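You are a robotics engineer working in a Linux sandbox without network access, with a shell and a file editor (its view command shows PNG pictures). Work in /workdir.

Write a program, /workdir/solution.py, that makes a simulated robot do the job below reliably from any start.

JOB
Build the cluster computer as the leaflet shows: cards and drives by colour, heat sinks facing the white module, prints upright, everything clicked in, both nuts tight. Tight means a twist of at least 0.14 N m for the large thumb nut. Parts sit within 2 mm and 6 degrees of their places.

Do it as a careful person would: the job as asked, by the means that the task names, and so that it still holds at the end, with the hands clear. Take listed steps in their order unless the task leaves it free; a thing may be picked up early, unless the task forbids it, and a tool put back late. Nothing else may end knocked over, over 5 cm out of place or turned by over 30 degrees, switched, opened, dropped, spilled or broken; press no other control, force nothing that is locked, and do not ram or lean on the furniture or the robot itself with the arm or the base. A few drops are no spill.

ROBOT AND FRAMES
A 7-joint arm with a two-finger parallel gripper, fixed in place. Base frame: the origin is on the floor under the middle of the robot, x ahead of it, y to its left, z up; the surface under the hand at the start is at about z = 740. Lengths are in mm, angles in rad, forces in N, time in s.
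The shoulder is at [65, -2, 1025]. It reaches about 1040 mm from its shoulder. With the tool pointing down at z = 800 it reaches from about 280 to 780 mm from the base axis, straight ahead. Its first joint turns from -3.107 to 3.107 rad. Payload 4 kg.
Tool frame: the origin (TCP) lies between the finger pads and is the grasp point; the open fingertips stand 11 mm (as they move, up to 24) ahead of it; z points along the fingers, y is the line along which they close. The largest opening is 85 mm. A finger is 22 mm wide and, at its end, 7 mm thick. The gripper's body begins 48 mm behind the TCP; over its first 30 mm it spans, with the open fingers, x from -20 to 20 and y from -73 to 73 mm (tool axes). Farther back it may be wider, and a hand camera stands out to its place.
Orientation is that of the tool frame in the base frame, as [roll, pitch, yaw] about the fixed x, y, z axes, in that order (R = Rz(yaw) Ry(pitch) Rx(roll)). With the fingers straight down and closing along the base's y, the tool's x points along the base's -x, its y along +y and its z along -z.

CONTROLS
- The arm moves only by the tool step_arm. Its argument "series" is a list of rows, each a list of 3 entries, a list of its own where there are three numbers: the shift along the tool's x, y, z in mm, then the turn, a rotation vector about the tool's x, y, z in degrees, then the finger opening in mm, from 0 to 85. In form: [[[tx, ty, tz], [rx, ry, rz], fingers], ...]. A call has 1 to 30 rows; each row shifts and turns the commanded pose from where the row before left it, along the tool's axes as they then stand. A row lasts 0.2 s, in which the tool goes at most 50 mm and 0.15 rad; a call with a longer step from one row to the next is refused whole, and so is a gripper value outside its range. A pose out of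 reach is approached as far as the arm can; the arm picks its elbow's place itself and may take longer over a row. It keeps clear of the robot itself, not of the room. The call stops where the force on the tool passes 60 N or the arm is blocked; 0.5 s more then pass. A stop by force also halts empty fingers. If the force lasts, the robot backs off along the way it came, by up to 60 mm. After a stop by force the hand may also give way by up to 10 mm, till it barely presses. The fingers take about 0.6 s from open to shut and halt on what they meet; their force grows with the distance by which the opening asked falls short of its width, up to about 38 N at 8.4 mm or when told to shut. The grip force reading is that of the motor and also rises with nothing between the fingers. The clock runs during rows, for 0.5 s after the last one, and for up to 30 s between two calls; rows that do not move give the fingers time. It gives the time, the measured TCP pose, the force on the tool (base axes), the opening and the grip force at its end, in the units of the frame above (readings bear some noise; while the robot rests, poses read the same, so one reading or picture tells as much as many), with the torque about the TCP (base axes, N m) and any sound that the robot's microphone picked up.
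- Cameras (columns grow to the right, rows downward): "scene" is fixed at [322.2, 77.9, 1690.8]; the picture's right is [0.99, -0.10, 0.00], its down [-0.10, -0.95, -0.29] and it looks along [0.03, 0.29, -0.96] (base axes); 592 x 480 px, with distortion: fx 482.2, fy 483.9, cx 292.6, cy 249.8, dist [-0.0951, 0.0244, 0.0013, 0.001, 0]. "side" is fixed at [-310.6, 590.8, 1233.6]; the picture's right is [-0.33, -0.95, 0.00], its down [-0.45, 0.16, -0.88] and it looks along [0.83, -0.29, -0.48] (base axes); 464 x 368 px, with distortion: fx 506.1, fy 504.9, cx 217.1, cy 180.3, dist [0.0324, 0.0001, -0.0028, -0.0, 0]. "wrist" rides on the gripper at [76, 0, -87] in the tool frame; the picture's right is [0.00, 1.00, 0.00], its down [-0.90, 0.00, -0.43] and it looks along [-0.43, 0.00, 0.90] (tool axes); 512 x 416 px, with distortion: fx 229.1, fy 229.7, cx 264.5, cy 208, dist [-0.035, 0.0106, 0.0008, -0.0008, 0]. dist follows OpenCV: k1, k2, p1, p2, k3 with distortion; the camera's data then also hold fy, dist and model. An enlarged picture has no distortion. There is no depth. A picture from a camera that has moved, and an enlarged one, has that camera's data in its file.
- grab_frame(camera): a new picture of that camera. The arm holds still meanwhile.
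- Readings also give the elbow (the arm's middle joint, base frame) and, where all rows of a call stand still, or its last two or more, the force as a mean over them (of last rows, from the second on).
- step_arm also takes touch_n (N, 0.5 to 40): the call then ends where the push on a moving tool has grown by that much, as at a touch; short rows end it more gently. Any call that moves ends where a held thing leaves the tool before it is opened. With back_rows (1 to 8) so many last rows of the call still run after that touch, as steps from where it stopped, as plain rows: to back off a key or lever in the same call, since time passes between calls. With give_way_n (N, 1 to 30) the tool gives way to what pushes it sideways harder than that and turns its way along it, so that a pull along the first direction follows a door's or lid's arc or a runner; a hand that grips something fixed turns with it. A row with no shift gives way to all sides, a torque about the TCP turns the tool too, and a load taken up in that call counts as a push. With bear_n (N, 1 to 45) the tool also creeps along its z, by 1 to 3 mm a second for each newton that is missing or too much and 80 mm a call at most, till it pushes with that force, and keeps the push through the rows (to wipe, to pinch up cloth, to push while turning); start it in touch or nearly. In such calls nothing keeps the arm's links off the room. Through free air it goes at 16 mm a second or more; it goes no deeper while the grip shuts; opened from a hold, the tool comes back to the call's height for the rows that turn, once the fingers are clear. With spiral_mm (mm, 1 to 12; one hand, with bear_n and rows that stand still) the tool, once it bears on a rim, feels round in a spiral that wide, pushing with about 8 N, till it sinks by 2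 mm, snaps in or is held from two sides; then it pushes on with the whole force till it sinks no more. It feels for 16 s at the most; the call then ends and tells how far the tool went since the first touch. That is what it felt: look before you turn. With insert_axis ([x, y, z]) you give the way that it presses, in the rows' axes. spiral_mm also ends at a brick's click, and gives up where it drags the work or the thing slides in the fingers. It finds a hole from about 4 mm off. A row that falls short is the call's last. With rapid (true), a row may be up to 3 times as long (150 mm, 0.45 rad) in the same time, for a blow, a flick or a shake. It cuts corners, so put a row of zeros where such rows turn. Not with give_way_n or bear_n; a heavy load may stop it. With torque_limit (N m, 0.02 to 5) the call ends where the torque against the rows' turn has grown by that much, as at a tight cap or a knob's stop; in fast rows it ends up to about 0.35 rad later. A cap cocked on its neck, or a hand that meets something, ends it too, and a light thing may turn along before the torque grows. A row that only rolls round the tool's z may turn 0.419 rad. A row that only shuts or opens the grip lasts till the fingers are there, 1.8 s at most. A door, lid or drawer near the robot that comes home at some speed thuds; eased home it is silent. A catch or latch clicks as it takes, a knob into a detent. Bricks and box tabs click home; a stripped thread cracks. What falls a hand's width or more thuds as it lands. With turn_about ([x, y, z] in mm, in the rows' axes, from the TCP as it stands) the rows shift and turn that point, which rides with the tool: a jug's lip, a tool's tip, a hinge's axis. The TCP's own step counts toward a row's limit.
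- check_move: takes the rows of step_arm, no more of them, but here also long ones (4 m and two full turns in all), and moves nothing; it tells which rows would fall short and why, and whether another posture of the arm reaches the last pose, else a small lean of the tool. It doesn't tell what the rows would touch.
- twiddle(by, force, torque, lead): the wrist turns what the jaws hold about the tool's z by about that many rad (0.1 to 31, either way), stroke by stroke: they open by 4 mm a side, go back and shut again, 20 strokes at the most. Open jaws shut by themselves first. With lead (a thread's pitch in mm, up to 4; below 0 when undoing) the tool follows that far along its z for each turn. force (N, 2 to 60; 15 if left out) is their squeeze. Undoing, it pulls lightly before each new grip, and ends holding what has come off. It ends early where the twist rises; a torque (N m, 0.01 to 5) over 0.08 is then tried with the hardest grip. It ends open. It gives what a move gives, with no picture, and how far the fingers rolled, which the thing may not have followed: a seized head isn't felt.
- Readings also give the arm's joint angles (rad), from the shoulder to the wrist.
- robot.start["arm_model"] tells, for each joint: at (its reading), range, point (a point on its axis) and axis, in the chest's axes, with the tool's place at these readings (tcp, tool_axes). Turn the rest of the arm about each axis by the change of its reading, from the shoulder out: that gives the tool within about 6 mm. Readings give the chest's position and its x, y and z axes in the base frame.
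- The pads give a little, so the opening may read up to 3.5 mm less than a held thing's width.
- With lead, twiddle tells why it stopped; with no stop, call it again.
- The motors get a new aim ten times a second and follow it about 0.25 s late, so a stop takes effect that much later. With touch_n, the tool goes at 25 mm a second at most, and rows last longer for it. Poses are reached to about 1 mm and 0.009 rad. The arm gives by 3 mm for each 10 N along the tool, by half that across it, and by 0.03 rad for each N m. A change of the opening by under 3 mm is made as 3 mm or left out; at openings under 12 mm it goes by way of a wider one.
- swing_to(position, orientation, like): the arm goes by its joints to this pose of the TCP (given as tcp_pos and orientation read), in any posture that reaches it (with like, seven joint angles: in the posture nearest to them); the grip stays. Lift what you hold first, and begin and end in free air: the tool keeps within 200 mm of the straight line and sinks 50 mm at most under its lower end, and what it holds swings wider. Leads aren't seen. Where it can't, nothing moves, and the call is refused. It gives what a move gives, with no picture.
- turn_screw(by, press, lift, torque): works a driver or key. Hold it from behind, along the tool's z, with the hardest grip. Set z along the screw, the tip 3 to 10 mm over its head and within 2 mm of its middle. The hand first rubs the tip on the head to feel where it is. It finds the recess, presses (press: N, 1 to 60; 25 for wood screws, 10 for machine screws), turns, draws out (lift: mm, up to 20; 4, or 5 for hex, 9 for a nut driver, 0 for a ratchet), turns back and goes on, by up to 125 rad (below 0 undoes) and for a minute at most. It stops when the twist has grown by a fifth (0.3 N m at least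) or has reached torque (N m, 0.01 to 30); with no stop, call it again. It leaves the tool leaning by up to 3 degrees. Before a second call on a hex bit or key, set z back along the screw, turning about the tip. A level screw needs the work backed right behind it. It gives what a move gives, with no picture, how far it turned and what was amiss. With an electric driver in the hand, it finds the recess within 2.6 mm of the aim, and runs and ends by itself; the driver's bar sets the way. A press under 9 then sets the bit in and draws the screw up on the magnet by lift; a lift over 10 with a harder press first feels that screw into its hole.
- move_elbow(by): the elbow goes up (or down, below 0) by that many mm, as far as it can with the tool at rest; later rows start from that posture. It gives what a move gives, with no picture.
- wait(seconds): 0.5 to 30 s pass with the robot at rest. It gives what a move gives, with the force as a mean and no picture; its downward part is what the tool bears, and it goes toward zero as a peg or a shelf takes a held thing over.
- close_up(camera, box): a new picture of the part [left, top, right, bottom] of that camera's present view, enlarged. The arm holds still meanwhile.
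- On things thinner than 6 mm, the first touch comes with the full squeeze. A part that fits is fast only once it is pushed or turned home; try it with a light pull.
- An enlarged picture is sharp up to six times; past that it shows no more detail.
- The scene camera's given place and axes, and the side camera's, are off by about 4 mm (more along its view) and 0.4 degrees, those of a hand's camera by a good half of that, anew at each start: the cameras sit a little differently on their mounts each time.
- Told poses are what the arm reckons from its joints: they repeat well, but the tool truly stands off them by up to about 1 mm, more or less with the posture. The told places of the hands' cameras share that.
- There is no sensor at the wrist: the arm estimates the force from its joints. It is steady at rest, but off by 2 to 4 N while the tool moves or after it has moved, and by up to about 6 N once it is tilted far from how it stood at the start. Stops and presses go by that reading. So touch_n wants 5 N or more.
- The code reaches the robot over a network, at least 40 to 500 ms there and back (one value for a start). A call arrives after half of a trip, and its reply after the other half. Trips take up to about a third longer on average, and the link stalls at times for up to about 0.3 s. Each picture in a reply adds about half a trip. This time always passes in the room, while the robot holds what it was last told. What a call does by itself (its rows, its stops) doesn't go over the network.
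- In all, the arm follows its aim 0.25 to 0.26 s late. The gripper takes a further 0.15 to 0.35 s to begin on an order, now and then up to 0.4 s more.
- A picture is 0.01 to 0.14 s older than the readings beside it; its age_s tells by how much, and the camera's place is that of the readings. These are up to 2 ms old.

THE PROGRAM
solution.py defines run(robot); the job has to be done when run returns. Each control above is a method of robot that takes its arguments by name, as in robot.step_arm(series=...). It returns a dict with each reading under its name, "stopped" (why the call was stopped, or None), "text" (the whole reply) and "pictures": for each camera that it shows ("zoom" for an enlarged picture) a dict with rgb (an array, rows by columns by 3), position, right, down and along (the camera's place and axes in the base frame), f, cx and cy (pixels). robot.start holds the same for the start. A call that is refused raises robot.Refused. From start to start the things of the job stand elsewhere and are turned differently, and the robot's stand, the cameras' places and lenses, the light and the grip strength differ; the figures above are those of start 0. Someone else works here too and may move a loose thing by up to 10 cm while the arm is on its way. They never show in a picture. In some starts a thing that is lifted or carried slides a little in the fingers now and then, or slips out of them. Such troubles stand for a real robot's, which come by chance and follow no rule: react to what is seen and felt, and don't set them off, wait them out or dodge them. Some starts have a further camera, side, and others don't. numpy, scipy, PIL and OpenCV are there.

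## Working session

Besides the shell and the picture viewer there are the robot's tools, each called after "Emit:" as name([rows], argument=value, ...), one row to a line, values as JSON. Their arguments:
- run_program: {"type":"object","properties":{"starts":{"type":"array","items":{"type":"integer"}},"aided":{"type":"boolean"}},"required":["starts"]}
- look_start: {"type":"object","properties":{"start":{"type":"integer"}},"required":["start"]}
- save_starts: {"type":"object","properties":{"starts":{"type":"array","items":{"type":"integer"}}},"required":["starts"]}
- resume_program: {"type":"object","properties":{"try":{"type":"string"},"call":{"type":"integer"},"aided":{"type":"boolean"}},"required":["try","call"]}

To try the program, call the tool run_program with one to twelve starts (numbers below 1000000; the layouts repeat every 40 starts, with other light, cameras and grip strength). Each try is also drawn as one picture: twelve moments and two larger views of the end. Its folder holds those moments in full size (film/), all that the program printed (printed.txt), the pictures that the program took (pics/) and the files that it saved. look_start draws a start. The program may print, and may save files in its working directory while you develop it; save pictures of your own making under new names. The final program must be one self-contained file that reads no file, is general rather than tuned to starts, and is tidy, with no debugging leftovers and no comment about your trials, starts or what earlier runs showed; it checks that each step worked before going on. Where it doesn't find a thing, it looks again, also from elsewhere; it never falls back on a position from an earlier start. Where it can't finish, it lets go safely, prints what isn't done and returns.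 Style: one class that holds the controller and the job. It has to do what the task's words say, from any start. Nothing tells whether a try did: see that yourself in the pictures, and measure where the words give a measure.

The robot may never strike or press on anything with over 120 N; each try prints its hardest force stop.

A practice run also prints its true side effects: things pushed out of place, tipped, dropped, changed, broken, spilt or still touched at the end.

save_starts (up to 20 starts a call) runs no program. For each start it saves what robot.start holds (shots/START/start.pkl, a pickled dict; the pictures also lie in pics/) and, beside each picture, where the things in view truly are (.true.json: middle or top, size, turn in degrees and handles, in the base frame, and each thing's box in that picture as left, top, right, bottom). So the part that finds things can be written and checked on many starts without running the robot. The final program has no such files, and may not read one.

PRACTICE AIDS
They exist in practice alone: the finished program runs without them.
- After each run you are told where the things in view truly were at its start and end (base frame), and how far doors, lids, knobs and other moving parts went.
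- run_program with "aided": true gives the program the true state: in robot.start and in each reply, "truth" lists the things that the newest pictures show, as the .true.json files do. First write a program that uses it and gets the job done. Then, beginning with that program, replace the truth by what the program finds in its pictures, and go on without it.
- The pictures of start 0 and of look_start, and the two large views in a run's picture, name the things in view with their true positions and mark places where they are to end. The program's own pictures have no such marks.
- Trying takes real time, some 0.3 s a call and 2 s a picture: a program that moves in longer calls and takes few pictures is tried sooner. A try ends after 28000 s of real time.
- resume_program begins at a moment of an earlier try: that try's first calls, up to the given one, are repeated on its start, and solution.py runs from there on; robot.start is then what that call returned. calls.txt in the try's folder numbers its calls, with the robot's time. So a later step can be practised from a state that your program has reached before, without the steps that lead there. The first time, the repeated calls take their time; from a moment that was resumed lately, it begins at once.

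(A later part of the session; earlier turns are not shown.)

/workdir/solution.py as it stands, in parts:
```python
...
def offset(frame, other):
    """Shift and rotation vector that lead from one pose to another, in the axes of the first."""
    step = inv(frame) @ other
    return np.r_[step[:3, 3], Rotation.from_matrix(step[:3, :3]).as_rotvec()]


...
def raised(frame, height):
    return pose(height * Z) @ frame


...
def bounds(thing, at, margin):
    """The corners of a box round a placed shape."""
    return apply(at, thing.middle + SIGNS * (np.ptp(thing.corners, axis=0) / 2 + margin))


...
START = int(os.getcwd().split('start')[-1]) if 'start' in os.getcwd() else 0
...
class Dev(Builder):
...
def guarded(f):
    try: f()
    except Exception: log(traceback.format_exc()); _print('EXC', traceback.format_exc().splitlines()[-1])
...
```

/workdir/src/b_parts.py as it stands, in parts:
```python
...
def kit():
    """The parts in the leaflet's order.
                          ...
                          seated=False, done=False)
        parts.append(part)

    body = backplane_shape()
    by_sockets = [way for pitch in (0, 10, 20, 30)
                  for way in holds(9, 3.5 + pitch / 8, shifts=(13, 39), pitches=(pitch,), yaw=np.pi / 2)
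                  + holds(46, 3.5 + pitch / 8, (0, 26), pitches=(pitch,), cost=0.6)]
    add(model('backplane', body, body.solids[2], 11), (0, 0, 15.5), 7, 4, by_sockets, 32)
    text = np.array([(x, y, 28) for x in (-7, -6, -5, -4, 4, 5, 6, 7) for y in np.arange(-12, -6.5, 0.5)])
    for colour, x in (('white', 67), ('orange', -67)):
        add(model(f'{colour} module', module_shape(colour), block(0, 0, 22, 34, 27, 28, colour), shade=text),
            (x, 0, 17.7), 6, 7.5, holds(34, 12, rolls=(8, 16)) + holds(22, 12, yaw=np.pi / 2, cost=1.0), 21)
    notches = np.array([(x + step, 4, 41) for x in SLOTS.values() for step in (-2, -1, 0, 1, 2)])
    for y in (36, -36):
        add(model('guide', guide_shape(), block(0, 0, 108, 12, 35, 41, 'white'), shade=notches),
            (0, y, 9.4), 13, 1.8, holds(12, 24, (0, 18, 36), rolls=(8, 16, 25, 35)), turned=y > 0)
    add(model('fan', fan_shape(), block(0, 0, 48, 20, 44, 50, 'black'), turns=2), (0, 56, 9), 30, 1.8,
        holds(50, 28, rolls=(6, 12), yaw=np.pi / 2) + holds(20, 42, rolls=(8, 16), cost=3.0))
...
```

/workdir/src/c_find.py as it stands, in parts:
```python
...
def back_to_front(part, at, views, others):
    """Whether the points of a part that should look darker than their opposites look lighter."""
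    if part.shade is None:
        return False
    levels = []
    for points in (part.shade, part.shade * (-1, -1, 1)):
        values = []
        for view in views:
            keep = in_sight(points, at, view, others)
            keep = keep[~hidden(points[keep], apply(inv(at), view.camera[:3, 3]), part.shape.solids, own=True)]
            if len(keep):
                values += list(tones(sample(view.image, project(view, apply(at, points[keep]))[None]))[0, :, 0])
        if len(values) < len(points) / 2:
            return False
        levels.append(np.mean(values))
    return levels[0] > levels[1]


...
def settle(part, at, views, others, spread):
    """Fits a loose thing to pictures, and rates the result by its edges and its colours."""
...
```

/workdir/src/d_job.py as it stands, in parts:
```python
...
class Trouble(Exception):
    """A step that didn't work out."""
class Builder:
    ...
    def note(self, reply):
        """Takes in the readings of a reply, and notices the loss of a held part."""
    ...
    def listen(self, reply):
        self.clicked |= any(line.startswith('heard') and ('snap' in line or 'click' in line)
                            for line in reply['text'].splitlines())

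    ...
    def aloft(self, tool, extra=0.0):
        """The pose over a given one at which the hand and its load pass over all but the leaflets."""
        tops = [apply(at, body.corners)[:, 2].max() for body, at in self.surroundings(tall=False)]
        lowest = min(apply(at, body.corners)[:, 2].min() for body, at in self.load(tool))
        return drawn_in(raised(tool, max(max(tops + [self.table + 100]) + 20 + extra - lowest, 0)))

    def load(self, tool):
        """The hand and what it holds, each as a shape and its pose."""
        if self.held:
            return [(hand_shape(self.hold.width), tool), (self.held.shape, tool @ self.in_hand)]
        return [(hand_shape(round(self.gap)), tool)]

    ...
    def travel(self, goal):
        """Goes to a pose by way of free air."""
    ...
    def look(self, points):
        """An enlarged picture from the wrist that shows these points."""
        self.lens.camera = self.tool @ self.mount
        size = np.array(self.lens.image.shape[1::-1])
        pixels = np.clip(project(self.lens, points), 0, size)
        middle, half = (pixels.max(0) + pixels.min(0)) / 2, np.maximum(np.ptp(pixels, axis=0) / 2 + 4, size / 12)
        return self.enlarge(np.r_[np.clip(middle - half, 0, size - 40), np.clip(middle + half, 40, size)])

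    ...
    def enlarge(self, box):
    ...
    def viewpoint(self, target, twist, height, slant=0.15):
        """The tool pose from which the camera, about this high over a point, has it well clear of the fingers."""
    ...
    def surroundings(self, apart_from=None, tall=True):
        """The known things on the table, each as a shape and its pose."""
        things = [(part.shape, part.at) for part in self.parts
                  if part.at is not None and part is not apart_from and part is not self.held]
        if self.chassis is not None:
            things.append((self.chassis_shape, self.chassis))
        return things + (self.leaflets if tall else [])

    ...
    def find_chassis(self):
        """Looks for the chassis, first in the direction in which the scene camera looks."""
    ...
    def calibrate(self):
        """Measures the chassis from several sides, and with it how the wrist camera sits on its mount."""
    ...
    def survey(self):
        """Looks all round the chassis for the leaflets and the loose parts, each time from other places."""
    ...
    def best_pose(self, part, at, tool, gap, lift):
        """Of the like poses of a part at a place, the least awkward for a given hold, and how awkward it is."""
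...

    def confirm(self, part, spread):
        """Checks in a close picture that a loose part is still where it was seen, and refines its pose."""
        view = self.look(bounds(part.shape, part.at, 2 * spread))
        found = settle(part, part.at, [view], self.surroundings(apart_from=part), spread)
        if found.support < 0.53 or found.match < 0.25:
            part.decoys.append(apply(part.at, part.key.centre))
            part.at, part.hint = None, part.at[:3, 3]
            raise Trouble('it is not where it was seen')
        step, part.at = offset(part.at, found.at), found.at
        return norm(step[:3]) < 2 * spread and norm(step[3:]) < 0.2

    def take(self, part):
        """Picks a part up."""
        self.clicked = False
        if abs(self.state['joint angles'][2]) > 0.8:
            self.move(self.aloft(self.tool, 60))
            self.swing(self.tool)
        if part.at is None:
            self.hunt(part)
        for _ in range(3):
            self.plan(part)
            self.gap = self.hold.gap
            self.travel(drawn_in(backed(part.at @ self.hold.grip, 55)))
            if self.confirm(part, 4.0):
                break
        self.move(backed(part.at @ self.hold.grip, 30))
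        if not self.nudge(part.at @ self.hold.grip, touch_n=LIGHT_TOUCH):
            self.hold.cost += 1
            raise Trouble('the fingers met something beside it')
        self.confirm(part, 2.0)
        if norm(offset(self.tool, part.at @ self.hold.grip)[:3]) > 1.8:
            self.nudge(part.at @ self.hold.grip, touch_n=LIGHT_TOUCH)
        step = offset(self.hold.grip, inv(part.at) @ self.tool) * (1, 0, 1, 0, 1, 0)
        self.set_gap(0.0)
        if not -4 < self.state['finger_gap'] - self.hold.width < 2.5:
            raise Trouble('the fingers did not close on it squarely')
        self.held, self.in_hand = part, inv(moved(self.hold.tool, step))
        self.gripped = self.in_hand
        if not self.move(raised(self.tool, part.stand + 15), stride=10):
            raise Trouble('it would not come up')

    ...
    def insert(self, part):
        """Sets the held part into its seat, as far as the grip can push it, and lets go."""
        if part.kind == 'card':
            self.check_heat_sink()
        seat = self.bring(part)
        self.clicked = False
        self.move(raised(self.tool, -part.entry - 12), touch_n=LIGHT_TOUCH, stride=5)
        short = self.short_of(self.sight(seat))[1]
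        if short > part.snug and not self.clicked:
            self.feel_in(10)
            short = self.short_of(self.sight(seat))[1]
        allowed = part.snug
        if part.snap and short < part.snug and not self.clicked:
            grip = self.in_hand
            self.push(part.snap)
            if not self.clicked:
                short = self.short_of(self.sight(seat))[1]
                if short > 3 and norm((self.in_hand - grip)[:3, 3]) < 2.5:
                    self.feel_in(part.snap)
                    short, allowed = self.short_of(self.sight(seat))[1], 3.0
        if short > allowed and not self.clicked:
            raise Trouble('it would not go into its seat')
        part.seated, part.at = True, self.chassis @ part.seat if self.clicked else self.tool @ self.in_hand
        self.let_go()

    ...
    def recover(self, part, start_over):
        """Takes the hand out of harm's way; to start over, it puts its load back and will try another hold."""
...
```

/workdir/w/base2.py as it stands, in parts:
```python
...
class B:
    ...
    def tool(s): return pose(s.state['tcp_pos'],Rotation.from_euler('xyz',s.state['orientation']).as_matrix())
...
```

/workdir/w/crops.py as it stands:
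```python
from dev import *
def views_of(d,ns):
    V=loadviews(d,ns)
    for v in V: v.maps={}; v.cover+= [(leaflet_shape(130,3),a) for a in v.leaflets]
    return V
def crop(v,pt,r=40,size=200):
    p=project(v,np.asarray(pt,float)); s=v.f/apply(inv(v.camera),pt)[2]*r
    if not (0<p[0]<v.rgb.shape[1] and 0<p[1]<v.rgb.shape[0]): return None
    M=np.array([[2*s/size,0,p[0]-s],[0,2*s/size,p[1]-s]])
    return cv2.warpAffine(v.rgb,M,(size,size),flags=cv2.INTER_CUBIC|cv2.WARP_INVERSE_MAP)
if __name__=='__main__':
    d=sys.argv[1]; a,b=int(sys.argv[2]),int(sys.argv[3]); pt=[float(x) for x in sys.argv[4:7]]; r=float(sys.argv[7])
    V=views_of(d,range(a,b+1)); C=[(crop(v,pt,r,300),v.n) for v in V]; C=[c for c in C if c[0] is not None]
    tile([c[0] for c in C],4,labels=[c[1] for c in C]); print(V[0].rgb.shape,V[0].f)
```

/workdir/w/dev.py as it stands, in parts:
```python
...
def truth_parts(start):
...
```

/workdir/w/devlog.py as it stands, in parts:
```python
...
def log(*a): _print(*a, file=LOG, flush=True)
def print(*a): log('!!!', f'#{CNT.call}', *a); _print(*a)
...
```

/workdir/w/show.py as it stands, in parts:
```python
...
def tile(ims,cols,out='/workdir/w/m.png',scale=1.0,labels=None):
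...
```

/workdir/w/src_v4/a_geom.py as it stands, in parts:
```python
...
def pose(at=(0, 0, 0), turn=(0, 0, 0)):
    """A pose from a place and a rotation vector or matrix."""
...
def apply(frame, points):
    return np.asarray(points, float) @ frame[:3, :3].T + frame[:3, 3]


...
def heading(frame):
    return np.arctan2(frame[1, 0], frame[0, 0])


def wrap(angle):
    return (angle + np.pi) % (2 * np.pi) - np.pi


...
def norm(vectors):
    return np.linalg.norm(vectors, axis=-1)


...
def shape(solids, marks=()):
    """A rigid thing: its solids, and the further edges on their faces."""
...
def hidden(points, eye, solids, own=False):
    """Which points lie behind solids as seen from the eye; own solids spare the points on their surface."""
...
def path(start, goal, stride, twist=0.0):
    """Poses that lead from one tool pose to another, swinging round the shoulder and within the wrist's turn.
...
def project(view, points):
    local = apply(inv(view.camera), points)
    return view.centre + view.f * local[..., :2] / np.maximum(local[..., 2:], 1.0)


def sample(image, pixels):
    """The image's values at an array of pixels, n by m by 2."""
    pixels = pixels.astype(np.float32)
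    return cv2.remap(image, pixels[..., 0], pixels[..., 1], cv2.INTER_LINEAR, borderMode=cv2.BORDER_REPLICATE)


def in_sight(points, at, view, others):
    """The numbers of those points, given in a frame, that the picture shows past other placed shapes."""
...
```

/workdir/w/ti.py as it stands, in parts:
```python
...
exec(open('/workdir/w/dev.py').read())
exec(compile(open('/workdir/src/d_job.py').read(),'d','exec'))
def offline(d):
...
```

View /workdir/w/m.png

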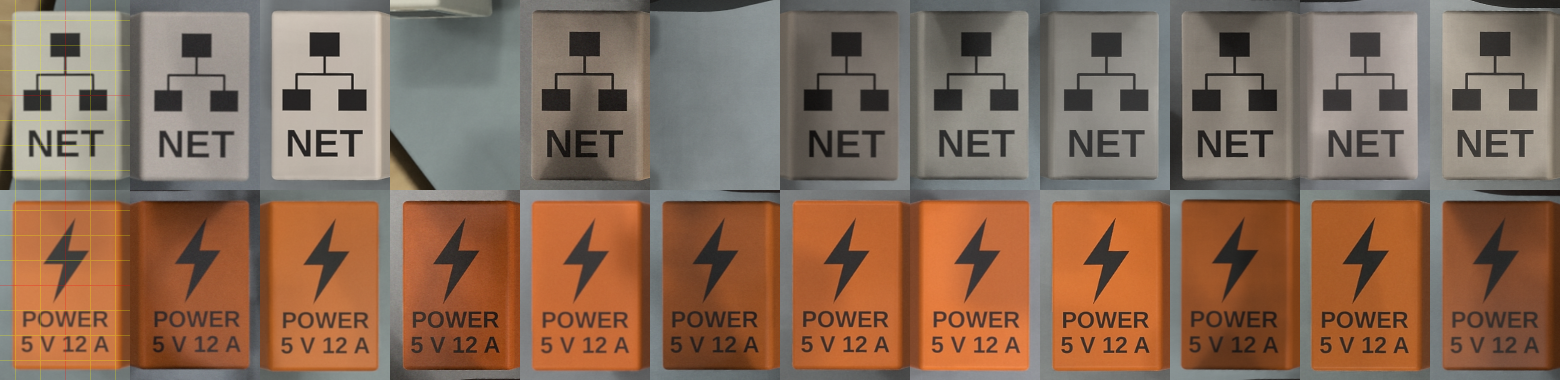

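```bash
cd /workdir/w; cat > tm2.py <<'E'
from crops import *
import re,os
def levels(part,at,views,others=()):
    out=[]
    for points in (part.shade, part.shade*(-1,-1,1)):
        values=[]
        for view in views:
            keep=in_sight(points,at,view,others); keep=keep[~hidden(points[keep],apply(inv(at),view.camera[:3,3]),part.shape.solids,own=True)]
            if len(keep): values+=list(np.log(sample(view.image,project(view,apply(at,points[keep]))[None])[0]+8))
        if len(values)<len(points)/2: return None
        v=np.array(values); out.append([v.mean(),np.percentile(v[:,0],15),np.percentile(v[:,0],25)])
    return np.array(out[1])-out[0]
K=kit(); R={}
for k,s,n,at,v,f in pickle.load(open('mods.pkl','rb')):
    if (s,n) in ((260,60),(272,59)): continue
    r=levels(K[k],at,[v])
    if r is not None: R.setdefault(K[k].name,[]).append(r)
for d in sorted(glob.glob('/workdir/runs/02[45]_*')):
    s=int(d.split('start')[-1]); ch,T=truth_parts(s); V=views_of(os.path.basename(d),range(12,30))
    st=pickle.load(open(d+'/state_0.pkl','rb'))
    for p,q in zip(K,st['_parts']): p.at=q['at']
    for k,p in enumerate(K):
        if p.shade is None or p.at is None: continue
        t=[t for t in T if t.name==p.name and t.at is not None and norm((t.at-p.at)[:2,3])<8]
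        if not t: continue
        at=p.at@pose(turn=np.pi*Z*(abs(wrap(heading(t[0].at)-heading(p.at)))>1.5))
        r=levels(p,at,V,[(o.shape,o.at) for o in K if o is not p and o.at is not None])
        if r is not None: R.setdefault('survey '+(p.name if p.kind=='module' else p.kind),[]).append(r)
for k,r in R.items():
    r=np.sort(np.array(r),0); print(k,len(r),'wrong',(r<0).sum(0),'min',r[0],'3rd',r[2],'median',r[len(r)//2])
E
python3 tm2.py
```

```text
white module 29 wrong [0 0 0] min [0.1  0.35 0.19] 3rd [0.22 0.57 0.53] median [0.44 1.03 0.87]
orange module 34 wrong [7 1 3] min [-0.34 -0.06 -0.22] 3rd [-0.1   0.06 -0.  ] median [0.1  0.47 0.24]
guide 66 wrong [0 0 0] min [0.33 0.17 0.33] 3rd [0.39 0.3  0.43] median [0.58 0.75 0.78]
survey white module 18 wrong [0 0 0] min [0.1  0.14 0.11] 3rd [0.1  0.15 0.13] median [0.13 0.18 0.17]
survey orange module 18 wrong [0 0 0] min [0.04 0.06 0.06] 3rd [0.04 0.09 0.07] median [0.08 0.11 0.09]
survey guide 36 wrong [0 0 0] min [0.32 0.34 0.34] 3rd [0.36 0.45 0.43] median [0.47 0.56 0.52]
survey card 54 wrong [0 0 0] min [0.41 0.2  0.31] 3rd [0.42 0.26 0.35] median [1.1  1.02 1.06]
```

```bash
cd /workdir/w; python3 - <<'E'
s=open('tm2.py').read()
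s=s.replace("[v.mean(),np.percentile(v[:,0],15),np.percentile(v[:,0],25)]","[-np.log(abs(np.diff(v[:,0])).mean()),-np.log(abs(np.diff(v.mean(1))).mean())]")
s=s.replace("K=kit(); R={}","""K=kit(); R={}
pts={'a':[(x,y,28) for x in (-7,-6,-5,-4,4,5,6,7) for y in np.arange(-13,-5.5,0.5)],'b':[(x,y,28) for y in (-12,-11,-8,-7) for x in np.arange(-8.5,9,0.5)*(-1)**y],
'c':[(x,y,28) for x in (-7.5,-6.5,-5.5,-4.5,4.5,5.5,6.5,7.5) for y in np.arange(-14,-5,0.75)[::int((-1)**int(x+9.5))]]}
for p in K[1:3]: p.shade=np.array(pts[sys.argv[1]],float)""").replace("if p.shade is None or p.at is None","if p.kind!='module' or p.at is None")
open('tm3.py','w').write(s)
E
for a in a b c; do echo $a; python3 tm3.py $a | grep module; done
```

```text
a
white module 29 wrong [0 0] min [1.36 1.33] 3rd [1.79 1.78] median [3.04 3.03]
orange module 34 wrong [0 0] min [1.28 1.12] 3rd [1.45 1.15] median [1.98 1.88]
survey white module 18 wrong [0 0] min [1.04 1.05] 3rd [1.18 1.18] median [1.54 1.55]
survey orange module 18 wrong [0 0] min [0.19 0.82] 3rd [0.54 0.91] median [0.68 1.08]
b
white module 29 wrong [0 0] min [0.94 0.93] 3rd [1.12 1.12] median [1.25 1.25]
orange module 34 wrong [0 0] min [1.1  1.13] 3rd [1.26 1.31] median [1.48 1.59]
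survey white module 18 wrong [18 18] min [-0.88 -0.85] 3rd [-0.71 -0.7 ] median [-0.55 -0.5 ]
survey orange module 18 wrong [18 17] min [-1.24 -0.66] 3rd [-1.14 -0.58] median [-0.92 -0.4 ]
c
white module 29 wrong [0 0] min [1.66 1.63] 3rd [1.97 1.94] median [3.11 3.04]
orange module 34 wrong [0 0] min [1.64 1.3 ] 3rd [1.79 1.58] median [2.7  2.23]
survey white module 18 wrong [0 0] min [1.21 1.22] 3rd [1.36 1.39] median [1.83 1.85]
survey orange module 18 wrong [0 0] min [0.42 1.  ] 3rd [0.79 1.18] median [1.08 1.39]
```

```bash
cd /workdir; python3 - <<'E'
def sub(f,a,b):
    s=open(f).read(); assert s.count(a)==1,(f,a,s.count(a)); open(f,'w').write(s.replace(a,b))
B='src/b_parts.py'; C='src/c_find.py'; D='src/d_job.py'
sub(B,'''    text = np.array([(x, y, 28) for x in (-7, -6, -5, -4, 4, 5, 6, 7) for y in np.arange(-12, -6.5, 0.5)])
''','''    text = np.array([(x, -9.5 + step * (-1) ** row, 28) for row, x in enumerate((-7.5, -6.5, -5.5, -4.5, 4.5, 5.5, 6.5, 7.5))
                     for step in np.arange(-4.5, 4.6, 0.75)])
''')
sub(C,'''    """Whether the points of a part that should look darker than their opposites look lighter."""''',
'''    """Whether the shade of a part, or the lettering of a module, shows half a turn from where it should."""''')
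sub(C,'''        levels.append(np.mean(values))
''','''        levels.append(-abs(np.diff(values)).mean() if part.kind == 'module' else np.mean(values))
''')
sub(D,'''    def confirm(self, part, spread):
        """Checks in a close picture that a loose part is still where it was seen, and refines its pose."""
        view = self.look(bounds(part.shape, part.at, 2 * spread))
        found = settle(part, part.at, [view], self.surroundings(apart_from=part), spread)
        if found.support < 0.53 or found.match < 0.25:
            part.decoys.append(apply(part.at, part.key.centre))
            part.at, part.hint = None, part.at[:3, 3]
            raise Trouble('it is not where it was seen')
''','''    def confirm(self, part, between_fingers=False):
        """Checks in a close picture that a loose part is still where it was seen, and refines its pose.

        Tells whether it has changed only a little. Between the fingers, too little shows to judge its colours.
        """
        spread = 2.0 if between_fingers else 4.0
        view = self.look(bounds(part.shape, part.at, 2 * spread))
        found = settle(part, part.at, [view], self.surroundings(apart_from=part), spread)
        if found.support < 0.4 or not between_fingers and (found.support < 0.53 or found.match < 0.15):
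            part.doubts.append(apply(part.at, part.key.centre))
            part.at, part.hint = None, part.at[:3, 3]
            raise Trouble('it is not where it was seen')
''')
sub(D,'if self.confirm(part, 4.0):','if self.confirm(part):')
sub(D,'''        self.confirm(part, 2.0)
''','''        if not self.confirm(part, between_fingers=True):
            raise Trouble('it does not lie as it seemed to')
''')
sub(D,'''        if part.snap and short < part.snug and not self.clicked:
''','''        if part.snap and short < part.snug:
''')
sub(D,'part.doubts.append','part.decoys.append')
E
cat > w/drop.py <<'E'
class Dropper(Dev):
    def truth(s):
        return s.robot.r.close_up(camera='wrist', box=[0, 0, 512, 416]).get('truth')
    def go(s):
        rng = np.random.default_rng(START); out = []
        s.find_chassis(); s.calibrate(); s.survey()
        order = [[6, 15, 10, 3, 1, 12, 7, 16, 5, 13, 8, 17], [0, 7, 16, 11, 4, 2, 8, 17, 14, 6, 15, 10], [8, 17, 5, 3, 10, 1, 6, 15, 11, 4, 7, 16]][START % 3]
        for k in order:
            part = s.parts[k]; log('=====', k, part.name); first = CNT.call
            try:
                home = part.at; s.take(part)
                goal = s.best_pose(part, s.chassis @ part.seat, inv(s.in_hand), s.hold.width, 20)[1]
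                way = [s.aloft(s.tool), s.aloft(raised(goal, part.entry + 10) @ inv(s.in_hand))]
                poses = [s.tool] + path(s.tool, way[0], 45) + path(way[0], way[1], 45)
                row = int(rng.choice([0, 0, 1, 1, 2, 2, 3, 4, 5])); poses = poses[:row + 6]
                steps = [offset(a, b) for a, b in zip(poses, poses[1:])]
                rows = [[st[:3].round(3).tolist(), np.degrees(st[3:]).round(3).tolist(), 0.0 if i < row else s.hold.width + 14.0] for i, st in enumerate(steps)]
                s.held = None; part.at = None; s.gap = s.hold.width + 14.0
                s.note(s.robot.step_arm(series=rows)); s.note(s.robot.wait(seconds=1.5))
                spot = np.r_[s.tool[:2, 3], s.table]; spot = (spot + np.r_[home[:2, 3], s.table]) / 2; s.gap = 85.0; a = CNT.call; seen = {}
                for twist in (-1.7, 0, 1.7):
                    s.travel(s.viewpoint(spot, twist, 310, 0.35)); s.look_round(0.7)
                    for t in s.robot.r.grab_frame(camera='scene').get('truth', {}).get('things', []) if twist > 1 else []: seen[len(seen)] = t
                out.append(dict(k=k, row=row, home=home, spot=spot, views=(a, CNT.call), truth=list(seen.values()), parts=[p.at for p in s.parts]))
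                pickle.dump(out, open('drops.pkl', 'wb'))
            except Trouble as t:
                log('!!!', t); s.recover(part, False)
def run(robot): b = Dropper(robot); log(type(robot.start.get('truth')), str(robot.start.get('truth'))[:300]); guarded(b.go)
E
sed -i "s/for t in s.robot.r.grab_frame(camera='scene').get('truth', {}).get('things', \[\]) if twist > 1 else \[\]: seen\[len(seen)\] = t/seen[twist] = s.last_truth/" w/drop.py
python3 - <<'E'
s=open('/workdir/w/drop.py').read()
s=s.replace("""    def truth(s):
        return s.robot.r.close_up(camera='wrist', box=[0, 0, 512, 416]).get('truth')
""","""    def listen(s, reply):
        s.last_truth = reply.get('truth'); Dev.listen(s, reply)
    def look_round(s, bottom=0.57):
        size = np.tile(s.lens.image.shape[1::-1], 2); V = []; T = []
        for left in (0, 0.43):
            V.append(s.enlarge(size * (left, bottom - 0.57, left + 0.57, bottom))); T.append(s.last_truth)
        s.last_truth = T; return V
""")
open('/workdir/w/drop.py','w').write(s)
E
w/mk.sh < w/drop.py; python3 -c "import ast;ast.parse(open('solution.py').read())"
```

```text
(no output)
```

Emit:
run_program(starts=[0,40,80,2,5,15], aided=true)

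```text
start 0: the program ran to its end; ended at 376 s after 245 calls; force stops 0; side effects: none; picture: runs/026_start0/film.png
truly, at the start (base frame, mm): cluster chassis middle [410.0, 380.0, 789.0], turned -37.0 degrees; cream card guide middle [370.0, 590.0, 760.0], turned -34.0 degrees; cream card guide middle [417.0, 625.0, 760.0], turned -53.0 degrees; cooling fan middle [581.0, 449.0, 765.0], turned 153.0 degrees; silver pillar middle [480.0, 526.0, 785.0], turned -31.0 degrees; silver pillar middle [517.0, 504.0, 785.0], turned -31.0 degrees; black top plate middle [361.0, 217.0, 754.0], turned -39.0 degrees; green backplane middle [208.0, 372.0, 758.0], turned 160.0 degrees; orange power module middle [532.0, 217.0, 754.0], turned 60.0 degrees; white network module middle [518.0, 138.0, 754.0], turned 94.0 degrees; red compute card middle [268.0, 486.0, 782.0], turned -42.0 degrees; red flash drive middle [569.0, 284.0, 763.0], turned -42.0 degrees; yellow compute card middle [223.0, 527.0, 782.0], turned -42.0 degrees; yellow flash drive middle [617.0, 242.0, 763.0], turned -42.0 degrees; green compute card middle [290.0, 466.0, 782.0], turned -42.0 degrees; green flash drive middle [545.0, 306.0, 763.0], turned -42.0 degrees
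truly, at the end (base frame, mm): cluster chassis middle [410.0, 380.0, 789.0], turned -37.0 degrees; cream card guide middle [369.0, 589.0, 760.0], turned -34.0 degrees; cream card guide middle [417.0, 625.0, 760.0], turned -53.0 degrees; cooling fan middle [581.0, 452.0, 765.0], turned 153.0 degrees; silver pillar middle [433.0, 498.0, 777.0], turned -38.0 degrees; silver pillar middle [517.0, 504.0, 785.0], turned -31.0 degrees; black top plate middle [360.0, 216.0, 754.0], turned -39.0 degrees; green backplane middle [208.0, 372.0, 758.0], turned 160.0 degrees; orange power module middle [532.0, 217.0, 754.0], turned 60.0 degrees; white network module middle [522.0, 140.0, 754.0], turned 91.0 degrees; red compute card middle [406.0, 383.0, 758.0], turned 112.0 degrees; red flash drive middle [546.0, 363.0, 744.0], turned 56.0 degrees; yellow compute card middle [223.0, 527.0, 782.0], turned -42.0 degrees; yellow flash drive middle [566.0, 209.0, 744.0], turned 57.0 degrees; green compute card middle [299.0, 442.0, 777.0], turned -9.0 degrees; green flash drive middle [450.0, 346.0, 753.0], turned -39.0 degrees

start 40: the program ran to its end; ended at 405 s after 233 calls; force stops 0; side effects: keypad cap red was pushed out of place; picture: runs/026_start40/film.png
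truly, at the start (base frame, mm): cluster chassis middle [410.0, 380.0, 789.0], turned -37.0 degrees; cream card guide middle [370.0, 590.0, 760.0], turned -34.0 degrees; cream card guide middle [417.0, 625.0, 760.0], turned -53.0 degrees; cooling fan middle [581.0, 449.0, 765.0], turned 153.0 degrees; silver pillar middle [480.0, 526.0, 785.0], turned -31.0 degrees; silver pillar middle [517.0, 504.0, 785.0], turned -31.0 degrees; black top plate middle [361.0, 217.0, 754.0], turned -39.0 degrees; green backplane middle [208.0, 372.0, 758.0], turned 160.0 degrees; orange power module middle [532.0, 217.0, 754.0], turned 60.0 degrees; white network module middle [518.0, 138.0, 754.0], turned 94.0 degrees; red compute card middle [268.0, 486.0, 782.0], turned -42.0 degrees; red flash drive middle [569.0, 284.0, 763.0], turned -42.0 degrees; yellow compute card middle [223.0, 527.0, 782.0], turned -42.0 degrees; yellow flash drive middle [617.0, 242.0, 763.0], turned -42.0 degrees; green compute card middle [290.0, 466.0, 782.0], turned -42.0 degrees; green flash drive middle [545.0, 306.0, 763.0], turned -42.0 degrees
truly, at the end (base frame, mm): cluster chassis middle [410.0, 380.0, 789.0], turned -37.0 degrees; cream card guide middle [370.0, 590.0, 760.0], turned -34.0 degrees; cream card guide middle [416.0, 617.0, 760.0], turned -56.0 degrees; cooling fan middle [581.0, 449.0, 765.0], turned 153.0 degrees; silver pillar middle [484.0, 572.0, 746.0], turned -157.0 degrees; silver pillar middle [505.0, 400.0, 777.0], turned -41.0 degrees; black top plate middle [361.0, 217.0, 754.0], turned -39.0 degrees; green backplane middle [211.0, 371.0, 758.0], turned 152.0 degrees; orange power module middle [449.0, 340.0, 760.0], turned 52.0 degrees; white network module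 middle [518.0, 138.0, 754.0], turned 94.0 degrees; red compute card middle [272.0, 483.0, 783.0], turned -42.0 degrees; red flash drive middle [550.0, 335.0, 744.0], turned -152.0 degrees; yellow compute card middle [205.0, 637.0, 749.0], turned 78.0 degrees; yellow flash drive middle [702.0, 255.0, 744.0], turned -74.0 degrees; green compute card middle [308.0, 451.0, 775.0], turned -42.0 degrees; green flash drive middle [558.0, 255.0, 744.0], turned 91.0 degrees

start 80: the program ran to its end; ended at 380 s after 245 calls; force stops 0; side effects: none; picture: runs/026_start80/film.png
truly, at the start (base frame, mm): cluster chassis middle [410.0, 380.0, 789.0], turned -37.0 degrees; cream card guide middle [370.0, 590.0, 760.0], turned -34.0 degrees; cream card guide middle [417.0, 625.0, 760.0], turned -53.0 degrees; cooling fan middle [581.0, 449.0, 765.0], turned 153.0 degrees; silver pillar middle [480.0, 526.0, 785.0], turned -31.0 degrees; silver pillar middle [517.0, 504.0, 785.0], turned -31.0 degrees; black top plate middle [361.0, 217.0, 754.0], turned -39.0 degrees; green backplane middle [208.0, 372.0, 758.0], turned 160.0 degrees; orange power module middle [532.0, 217.0, 754.0], turned 60.0 degrees; white network module middle [518.0, 138.0, 754.0], turned 94.0 degrees; red compute card middle [268.0, 486.0, 782.0], turned -42.0 degrees; red flash drive middle [569.0, 284.0, 763.0], turned -42.0 degrees; yellow compute card middle [223.0, 527.0, 782.0], turned -42.0 degrees; yellow flash drive middle [617.0, 242.0, 763.0], turned -42.0 degrees; green compute card middle [290.0, 466.0, 782.0], turned -42.0 degrees; green flash drive middle [545.0, 306.0, 763.0], turned -42.0 degrees
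truly, at the end (base frame, mm): cluster chassis middle [410.0, 380.0, 789.0], turned -37.0 degrees; cream card guide middle [372.0, 593.0, 760.0], turned -35.0 degrees; cream card guide middle [414.0, 608.0, 760.0], turned -62.0 degrees; cooling fan middle [582.0, 449.0, 765.0], turned 150.0 degrees; silver pillar middle [412.0, 510.0, 746.0], turned -43.0 degrees; silver pillar middle [485.0, 460.0, 746.0], turned 63.0 degrees; black top plate middle [361.0, 217.0, 754.0], turned -39.0 degrees; green backplane middle [208.0, 372.0, 758.0], turned 160.0 degrees; orange power module middle [532.0, 217.0, 754.0], turned 60.0 degrees; white network module middle [519.0, 140.0, 754.0], turned 84.0 degrees; red compute card middle [326.0, 478.0, 760.0], turned 138.0 degrees; red flash drive middle [525.0, 253.0, 744.0], turned 164.0 degrees; yellow compute card middle [221.0, 530.0, 782.0], turned -42.0 degrees; yellow flash drive middle [628.0, 185.0, 744.0], turned -59.0 degrees; green compute card middle [441.0, 345.0, 760.0], turned -70.0 degrees; green flash drive middle [498.0, 397.0, 751.0], turned -127.0 degrees

start 2: the program ran to its end; ended at 362 s after 232 calls; force stops 0; side effects: none; picture: runs/026_start2/film.png
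truly, at the start (base frame, mm): cluster chassis middle [249.0, 486.0, 789.0], turned -45.0 degrees; cream card guide middle [174.0, 679.0, 760.0], turned -64.0 degrees; cream card guide middle [247.0, 845.0, 760.0], turned -115.0 degrees; cooling fan middle [471.0, 441.0, 765.0], turned -21.0 degrees; silver pillar middle [261.0, 614.0, 785.0], turned -30.0 degrees; silver pillar middle [300.0, 592.0, 785.0], turned -30.0 degrees; black top plate middle [213.0, 315.0, 754.0], turned -39.0 degrees; green backplane middle [-11.0, 536.0, 758.0], turned -46.0 degrees; orange power module middle [312.0, 348.0, 754.0], turned 113.0 degrees; white network module middle [391.0, 331.0, 754.0], turned -80.0 degrees; red compute card middle [97.0, 613.0, 782.0], turned -65.0 degrees; red flash drive middle [420.0, 404.0, 763.0], turned -52.0 degrees; yellow compute card middle [71.0, 667.0, 782.0], turned -65.0 degrees; yellow flash drive middle [460.0, 354.0, 763.0], turned -52.0 degrees; green compute card middle [109.0, 586.0, 782.0], turned -65.0 degrees; green flash drive middle [400.0, 429.0, 763.0], turned -52.0 degrees
truly, at the end (base frame, mm): cluster chassis middle [249.0, 486.0, 789.0], turned -45.0 degrees; cream card guide middle [160.0, 659.0, 746.0], turned -76.0 degrees; cream card guide middle [243.0, 817.0, 760.0], turned -115.0 degrees; cooling fan middle [471.0, 441.0, 765.0], turned -10.0 degrees; silver pillar middle [261.0, 614.0, 785.0], turned -22.0 degrees; silver pillar middle [296.0, 583.0, 791.0], turned -37.0 degrees; black top plate middle [213.0, 315.0, 754.0], turned -39.0 degrees; green backplane middle [-11.0, 536.0, 758.0], turned -46.0 degrees; orange power module middle [312.0, 348.0, 754.0], turned 113.0 degrees; white network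 module middle [356.0, 376.0, 754.0], turned -68.0 degrees; red compute card middle [95.0, 617.0, 782.0], turned -65.0 degrees; red flash drive middle [322.0, 540.0, 744.0], turned -159.0 degrees; yellow compute card middle [68.0, 658.0, 787.0], turned -65.0 degrees; yellow flash drive middle [388.0, 456.0, 748.0], turned -61.0 degrees; green compute card middle [82.0, 574.0, 773.0], turned -143.0 degrees; green flash drive middle [355.0, 412.0, 744.0], turned -22.0 degrees

start 5: the program ran to its end; ended at 367 s after 233 calls; force stops 0; side effects: none; picture: runs/026_start5/film.png
truly, at the start (base frame, mm): cluster chassis middle [347.0, 393.0, 789.0], turned -49.0 degrees; cream card guide middle [261.0, 579.0, 760.0], turned -60.0 degrees; cream card guide middle [297.0, 637.0, 760.0], turned -55.0 degrees; cooling fan middle [600.0, 344.0, 765.0], turned 109.0 degrees; silver pillar middle [375.0, 548.0, 785.0], turned -63.0 degrees; silver pillar middle [395.0, 509.0, 785.0], turned -63.0 degrees; black top plate middle [327.0, 205.0, 754.0], turned -55.0 degrees; green backplane middle [105.0, 409.0, 757.0], turned -16.0 degrees; orange power module middle [469.0, 198.0, 754.0], turned -48.0 degrees; white network module middle [466.0, 133.0, 754.0], turned -141.0 degrees; red compute card middle [195.0, 511.0, 782.0], turned -46.0 degrees; red flash drive middle [503.0, 275.0, 763.0], turned -66.0 degrees; yellow compute card middle [153.0, 554.0, 782.0], turned -46.0 degrees; yellow flash drive middle [529.0, 216.0, 763.0], turned -66.0 degrees; green compute card middle [216.0, 489.0, 782.0], turned -46.0 degrees; green flash drive middle [490.0, 304.0, 763.0], turned -66.0 degrees
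truly, at the end (base frame, mm): cluster chassis middle [347.0, 393.0, 789.0], turned -49.0 degrees; cream card guide middle [274.0, 594.0, 746.0], turned -51.0 degrees; cream card guide middle [335.0, 610.0, 746.0], turned -74.0 degrees; cooling fan middle [602.0, 346.0, 765.0], turned 112.0 degrees; silver pillar middle [378.0, 526.0, 785.0], turned -28.0 degrees; silver pillar middle [309.0, 513.0, 757.0], turned -7.0 degrees; black top plate middle [327.0, 205.0, 754.0], turned -55.0 degrees; green backplane middle [105.0, 409.0, 757.0], turned -16.0 degrees; orange power module middle [469.0, 198.0, 754.0], turned -48.0 degrees; white network module middle [485.0, 59.0, 751.0], turned 49.0 degrees; red compute card middle [194.0, 513.0, 782.0], turned -46.0 degrees; red flash drive middle [569.0, 321.0, 744.0], turned 36.0 degrees; yellow compute card middle [154.0, 554.0, 782.0], turned -46.0 degrees; yellow flash drive middle [566.0, 290.0, 744.0], turned 154.0 degrees; green compute card middle [281.0, 503.0, 753.0], turned -104.0 degrees; green flash drive middle [380.0, 432.0, 757.0], turned 48.0 degrees

start 15: the program ran to its end; ended at 350 s after 231 calls; force stops 0; side effects: none; picture: runs/026_start15/film.png
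truly, at the start (base frame, mm): cluster chassis middle [473.0, 128.0, 789.0], turned -87.0 degrees; cream card guide middle [558.0, 277.0, 760.0], turned -11.0 degrees; cream card guide middle [579.0, 366.0, 760.0], turned 12.0 degrees; cooling fan middle [610.0, -36.0, 765.0], turned -165.0 degrees; silver pillar middle [582.0, 200.0, 785.0], turned -82.0 degrees; silver pillar middle [588.0, 156.0, 785.0], turned -82.0 degrees; black top plate middle [359.0, 68.0, 754.0], turned -87.0 degrees; green backplane middle [291.0, 327.0, 758.0], turned -51.0 degrees; orange power module middle [370.0, -72.0, 754.0], turned -17.0 degrees; white network module middle [458.0, -89.0, 754.0], turned 172.0 degrees; red compute card middle [443.0, 327.0, 782.0], turned -79.0 degrees; red flash drive middle [525.0, -64.0, 763.0], turned -87.0 degrees; yellow compute card middle [432.0, 386.0, 782.0], turned -79.0 degrees; yellow flash drive middle [529.0, -128.0, 763.0], turned -87.0 degrees; green compute card middle [449.0, 298.0, 782.0], turned -79.0 degrees; green flash drive middle [524.0, -32.0, 763.0], turned -87.0 degrees
truly, at the end (base frame, mm): cluster chassis middle [473.0, 128.0, 789.0], turned -87.0 degrees; cream card guide middle [541.0, 226.0, 755.0], turned 7.0 degrees; cream card guide middle [579.0, 366.0, 760.0], turned 12.0 degrees; cooling fan middle [602.0, -34.0, 765.0], turned -166.0 degrees; silver pillar middle [582.0, 200.0, 785.0], turned -83.0 degrees; silver pillar middle [590.0, 158.0, 786.0], turned -81.0 degrees; black top plate middle [371.0, 75.0, 754.0], turned -87.0 degrees; green backplane middle [291.0, 327.0, 758.0], turned -51.0 degrees; orange power module middle [370.0, -72.0, 754.0], turned -17.0 degrees; white network module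 middle [439.0, -57.0, 751.0], turned -153.0 degrees; red compute card middle [574.0, 141.0, 771.0], turned -174.0 degrees; red flash drive middle [519.0, -9.0, 752.0], turned 93.0 degrees; yellow compute card middle [446.0, 374.0, 787.0], turned -79.0 degrees; yellow flash drive middle [529.0, -128.0, 763.0], turned -87.0 degrees; green compute card middle [511.0, 279.0, 753.0], turned -123.0 degrees; green flash drive middle [471.0, 66.0, 755.0], turned 32.0 degrees
```

```bash
cd /workdir/w; cat > td0.py <<'E'
from crops import *
K=kit()
def samples():
    out=[]
    for d in sorted(glob.glob('/workdir/runs/026_*')):
        for e in pickle.load(open(d+'/drops.pkl','rb')):
            e['run']=d.split('/')[-1]; p=K[e['k']]; T=[]
            for two in e['truth']:
                for t in two:
                    t=t['things'] if isinstance(t,dict) else t
                    T+=t or []
            T=[t for t in T if t['name'].split()[-1]==p.kind and (' ' not in p.name or t['name'].split()[0]==p.name.split()[0])]
            T=[t for t in T if not any(q is not None and K[i].name==p.name and norm(apply(q,K[i].shape.middle)-t['centre'])<5 for i,q in enumerate(e['parts']))]
            T.sort(key=lambda t:norm(np.array(t['centre'])-e['spot'])); e['t']=T[0] if T else None; out.append(e)
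    return out
if __name__=='__main__':
    ims=[];L=[]
    for i,e in enumerate(samples()):
        t=e['t']
        if t is None: print(i,e['run'],K[e['k']].name,'none'); continue
        if t['tilt']<2: continue
        V=views_of(e['run'],range(e['views'][0],e['views'][1]+1)); c=np.array(t['centre'])
        V.sort(key=lambda v:norm(project(v,c)-(256,208))); im=crop(V[0],c,55,170)
        if im is None: im=np.zeros((170,170,3),np.uint8)
        ims.append(im); L.append(f"{i} {K[e['k']].kind} r{e['row']} t{t['tilt']} z{t['centre'][2]-740:.0f}")
    print(len(samples()),len(ims)); tile(ims,9,labels=L)
E
python3 td0.py
```

```text
9 026_start0 nut none
20 026_start15 nut none
42 026_start40 nut none
68 43
```

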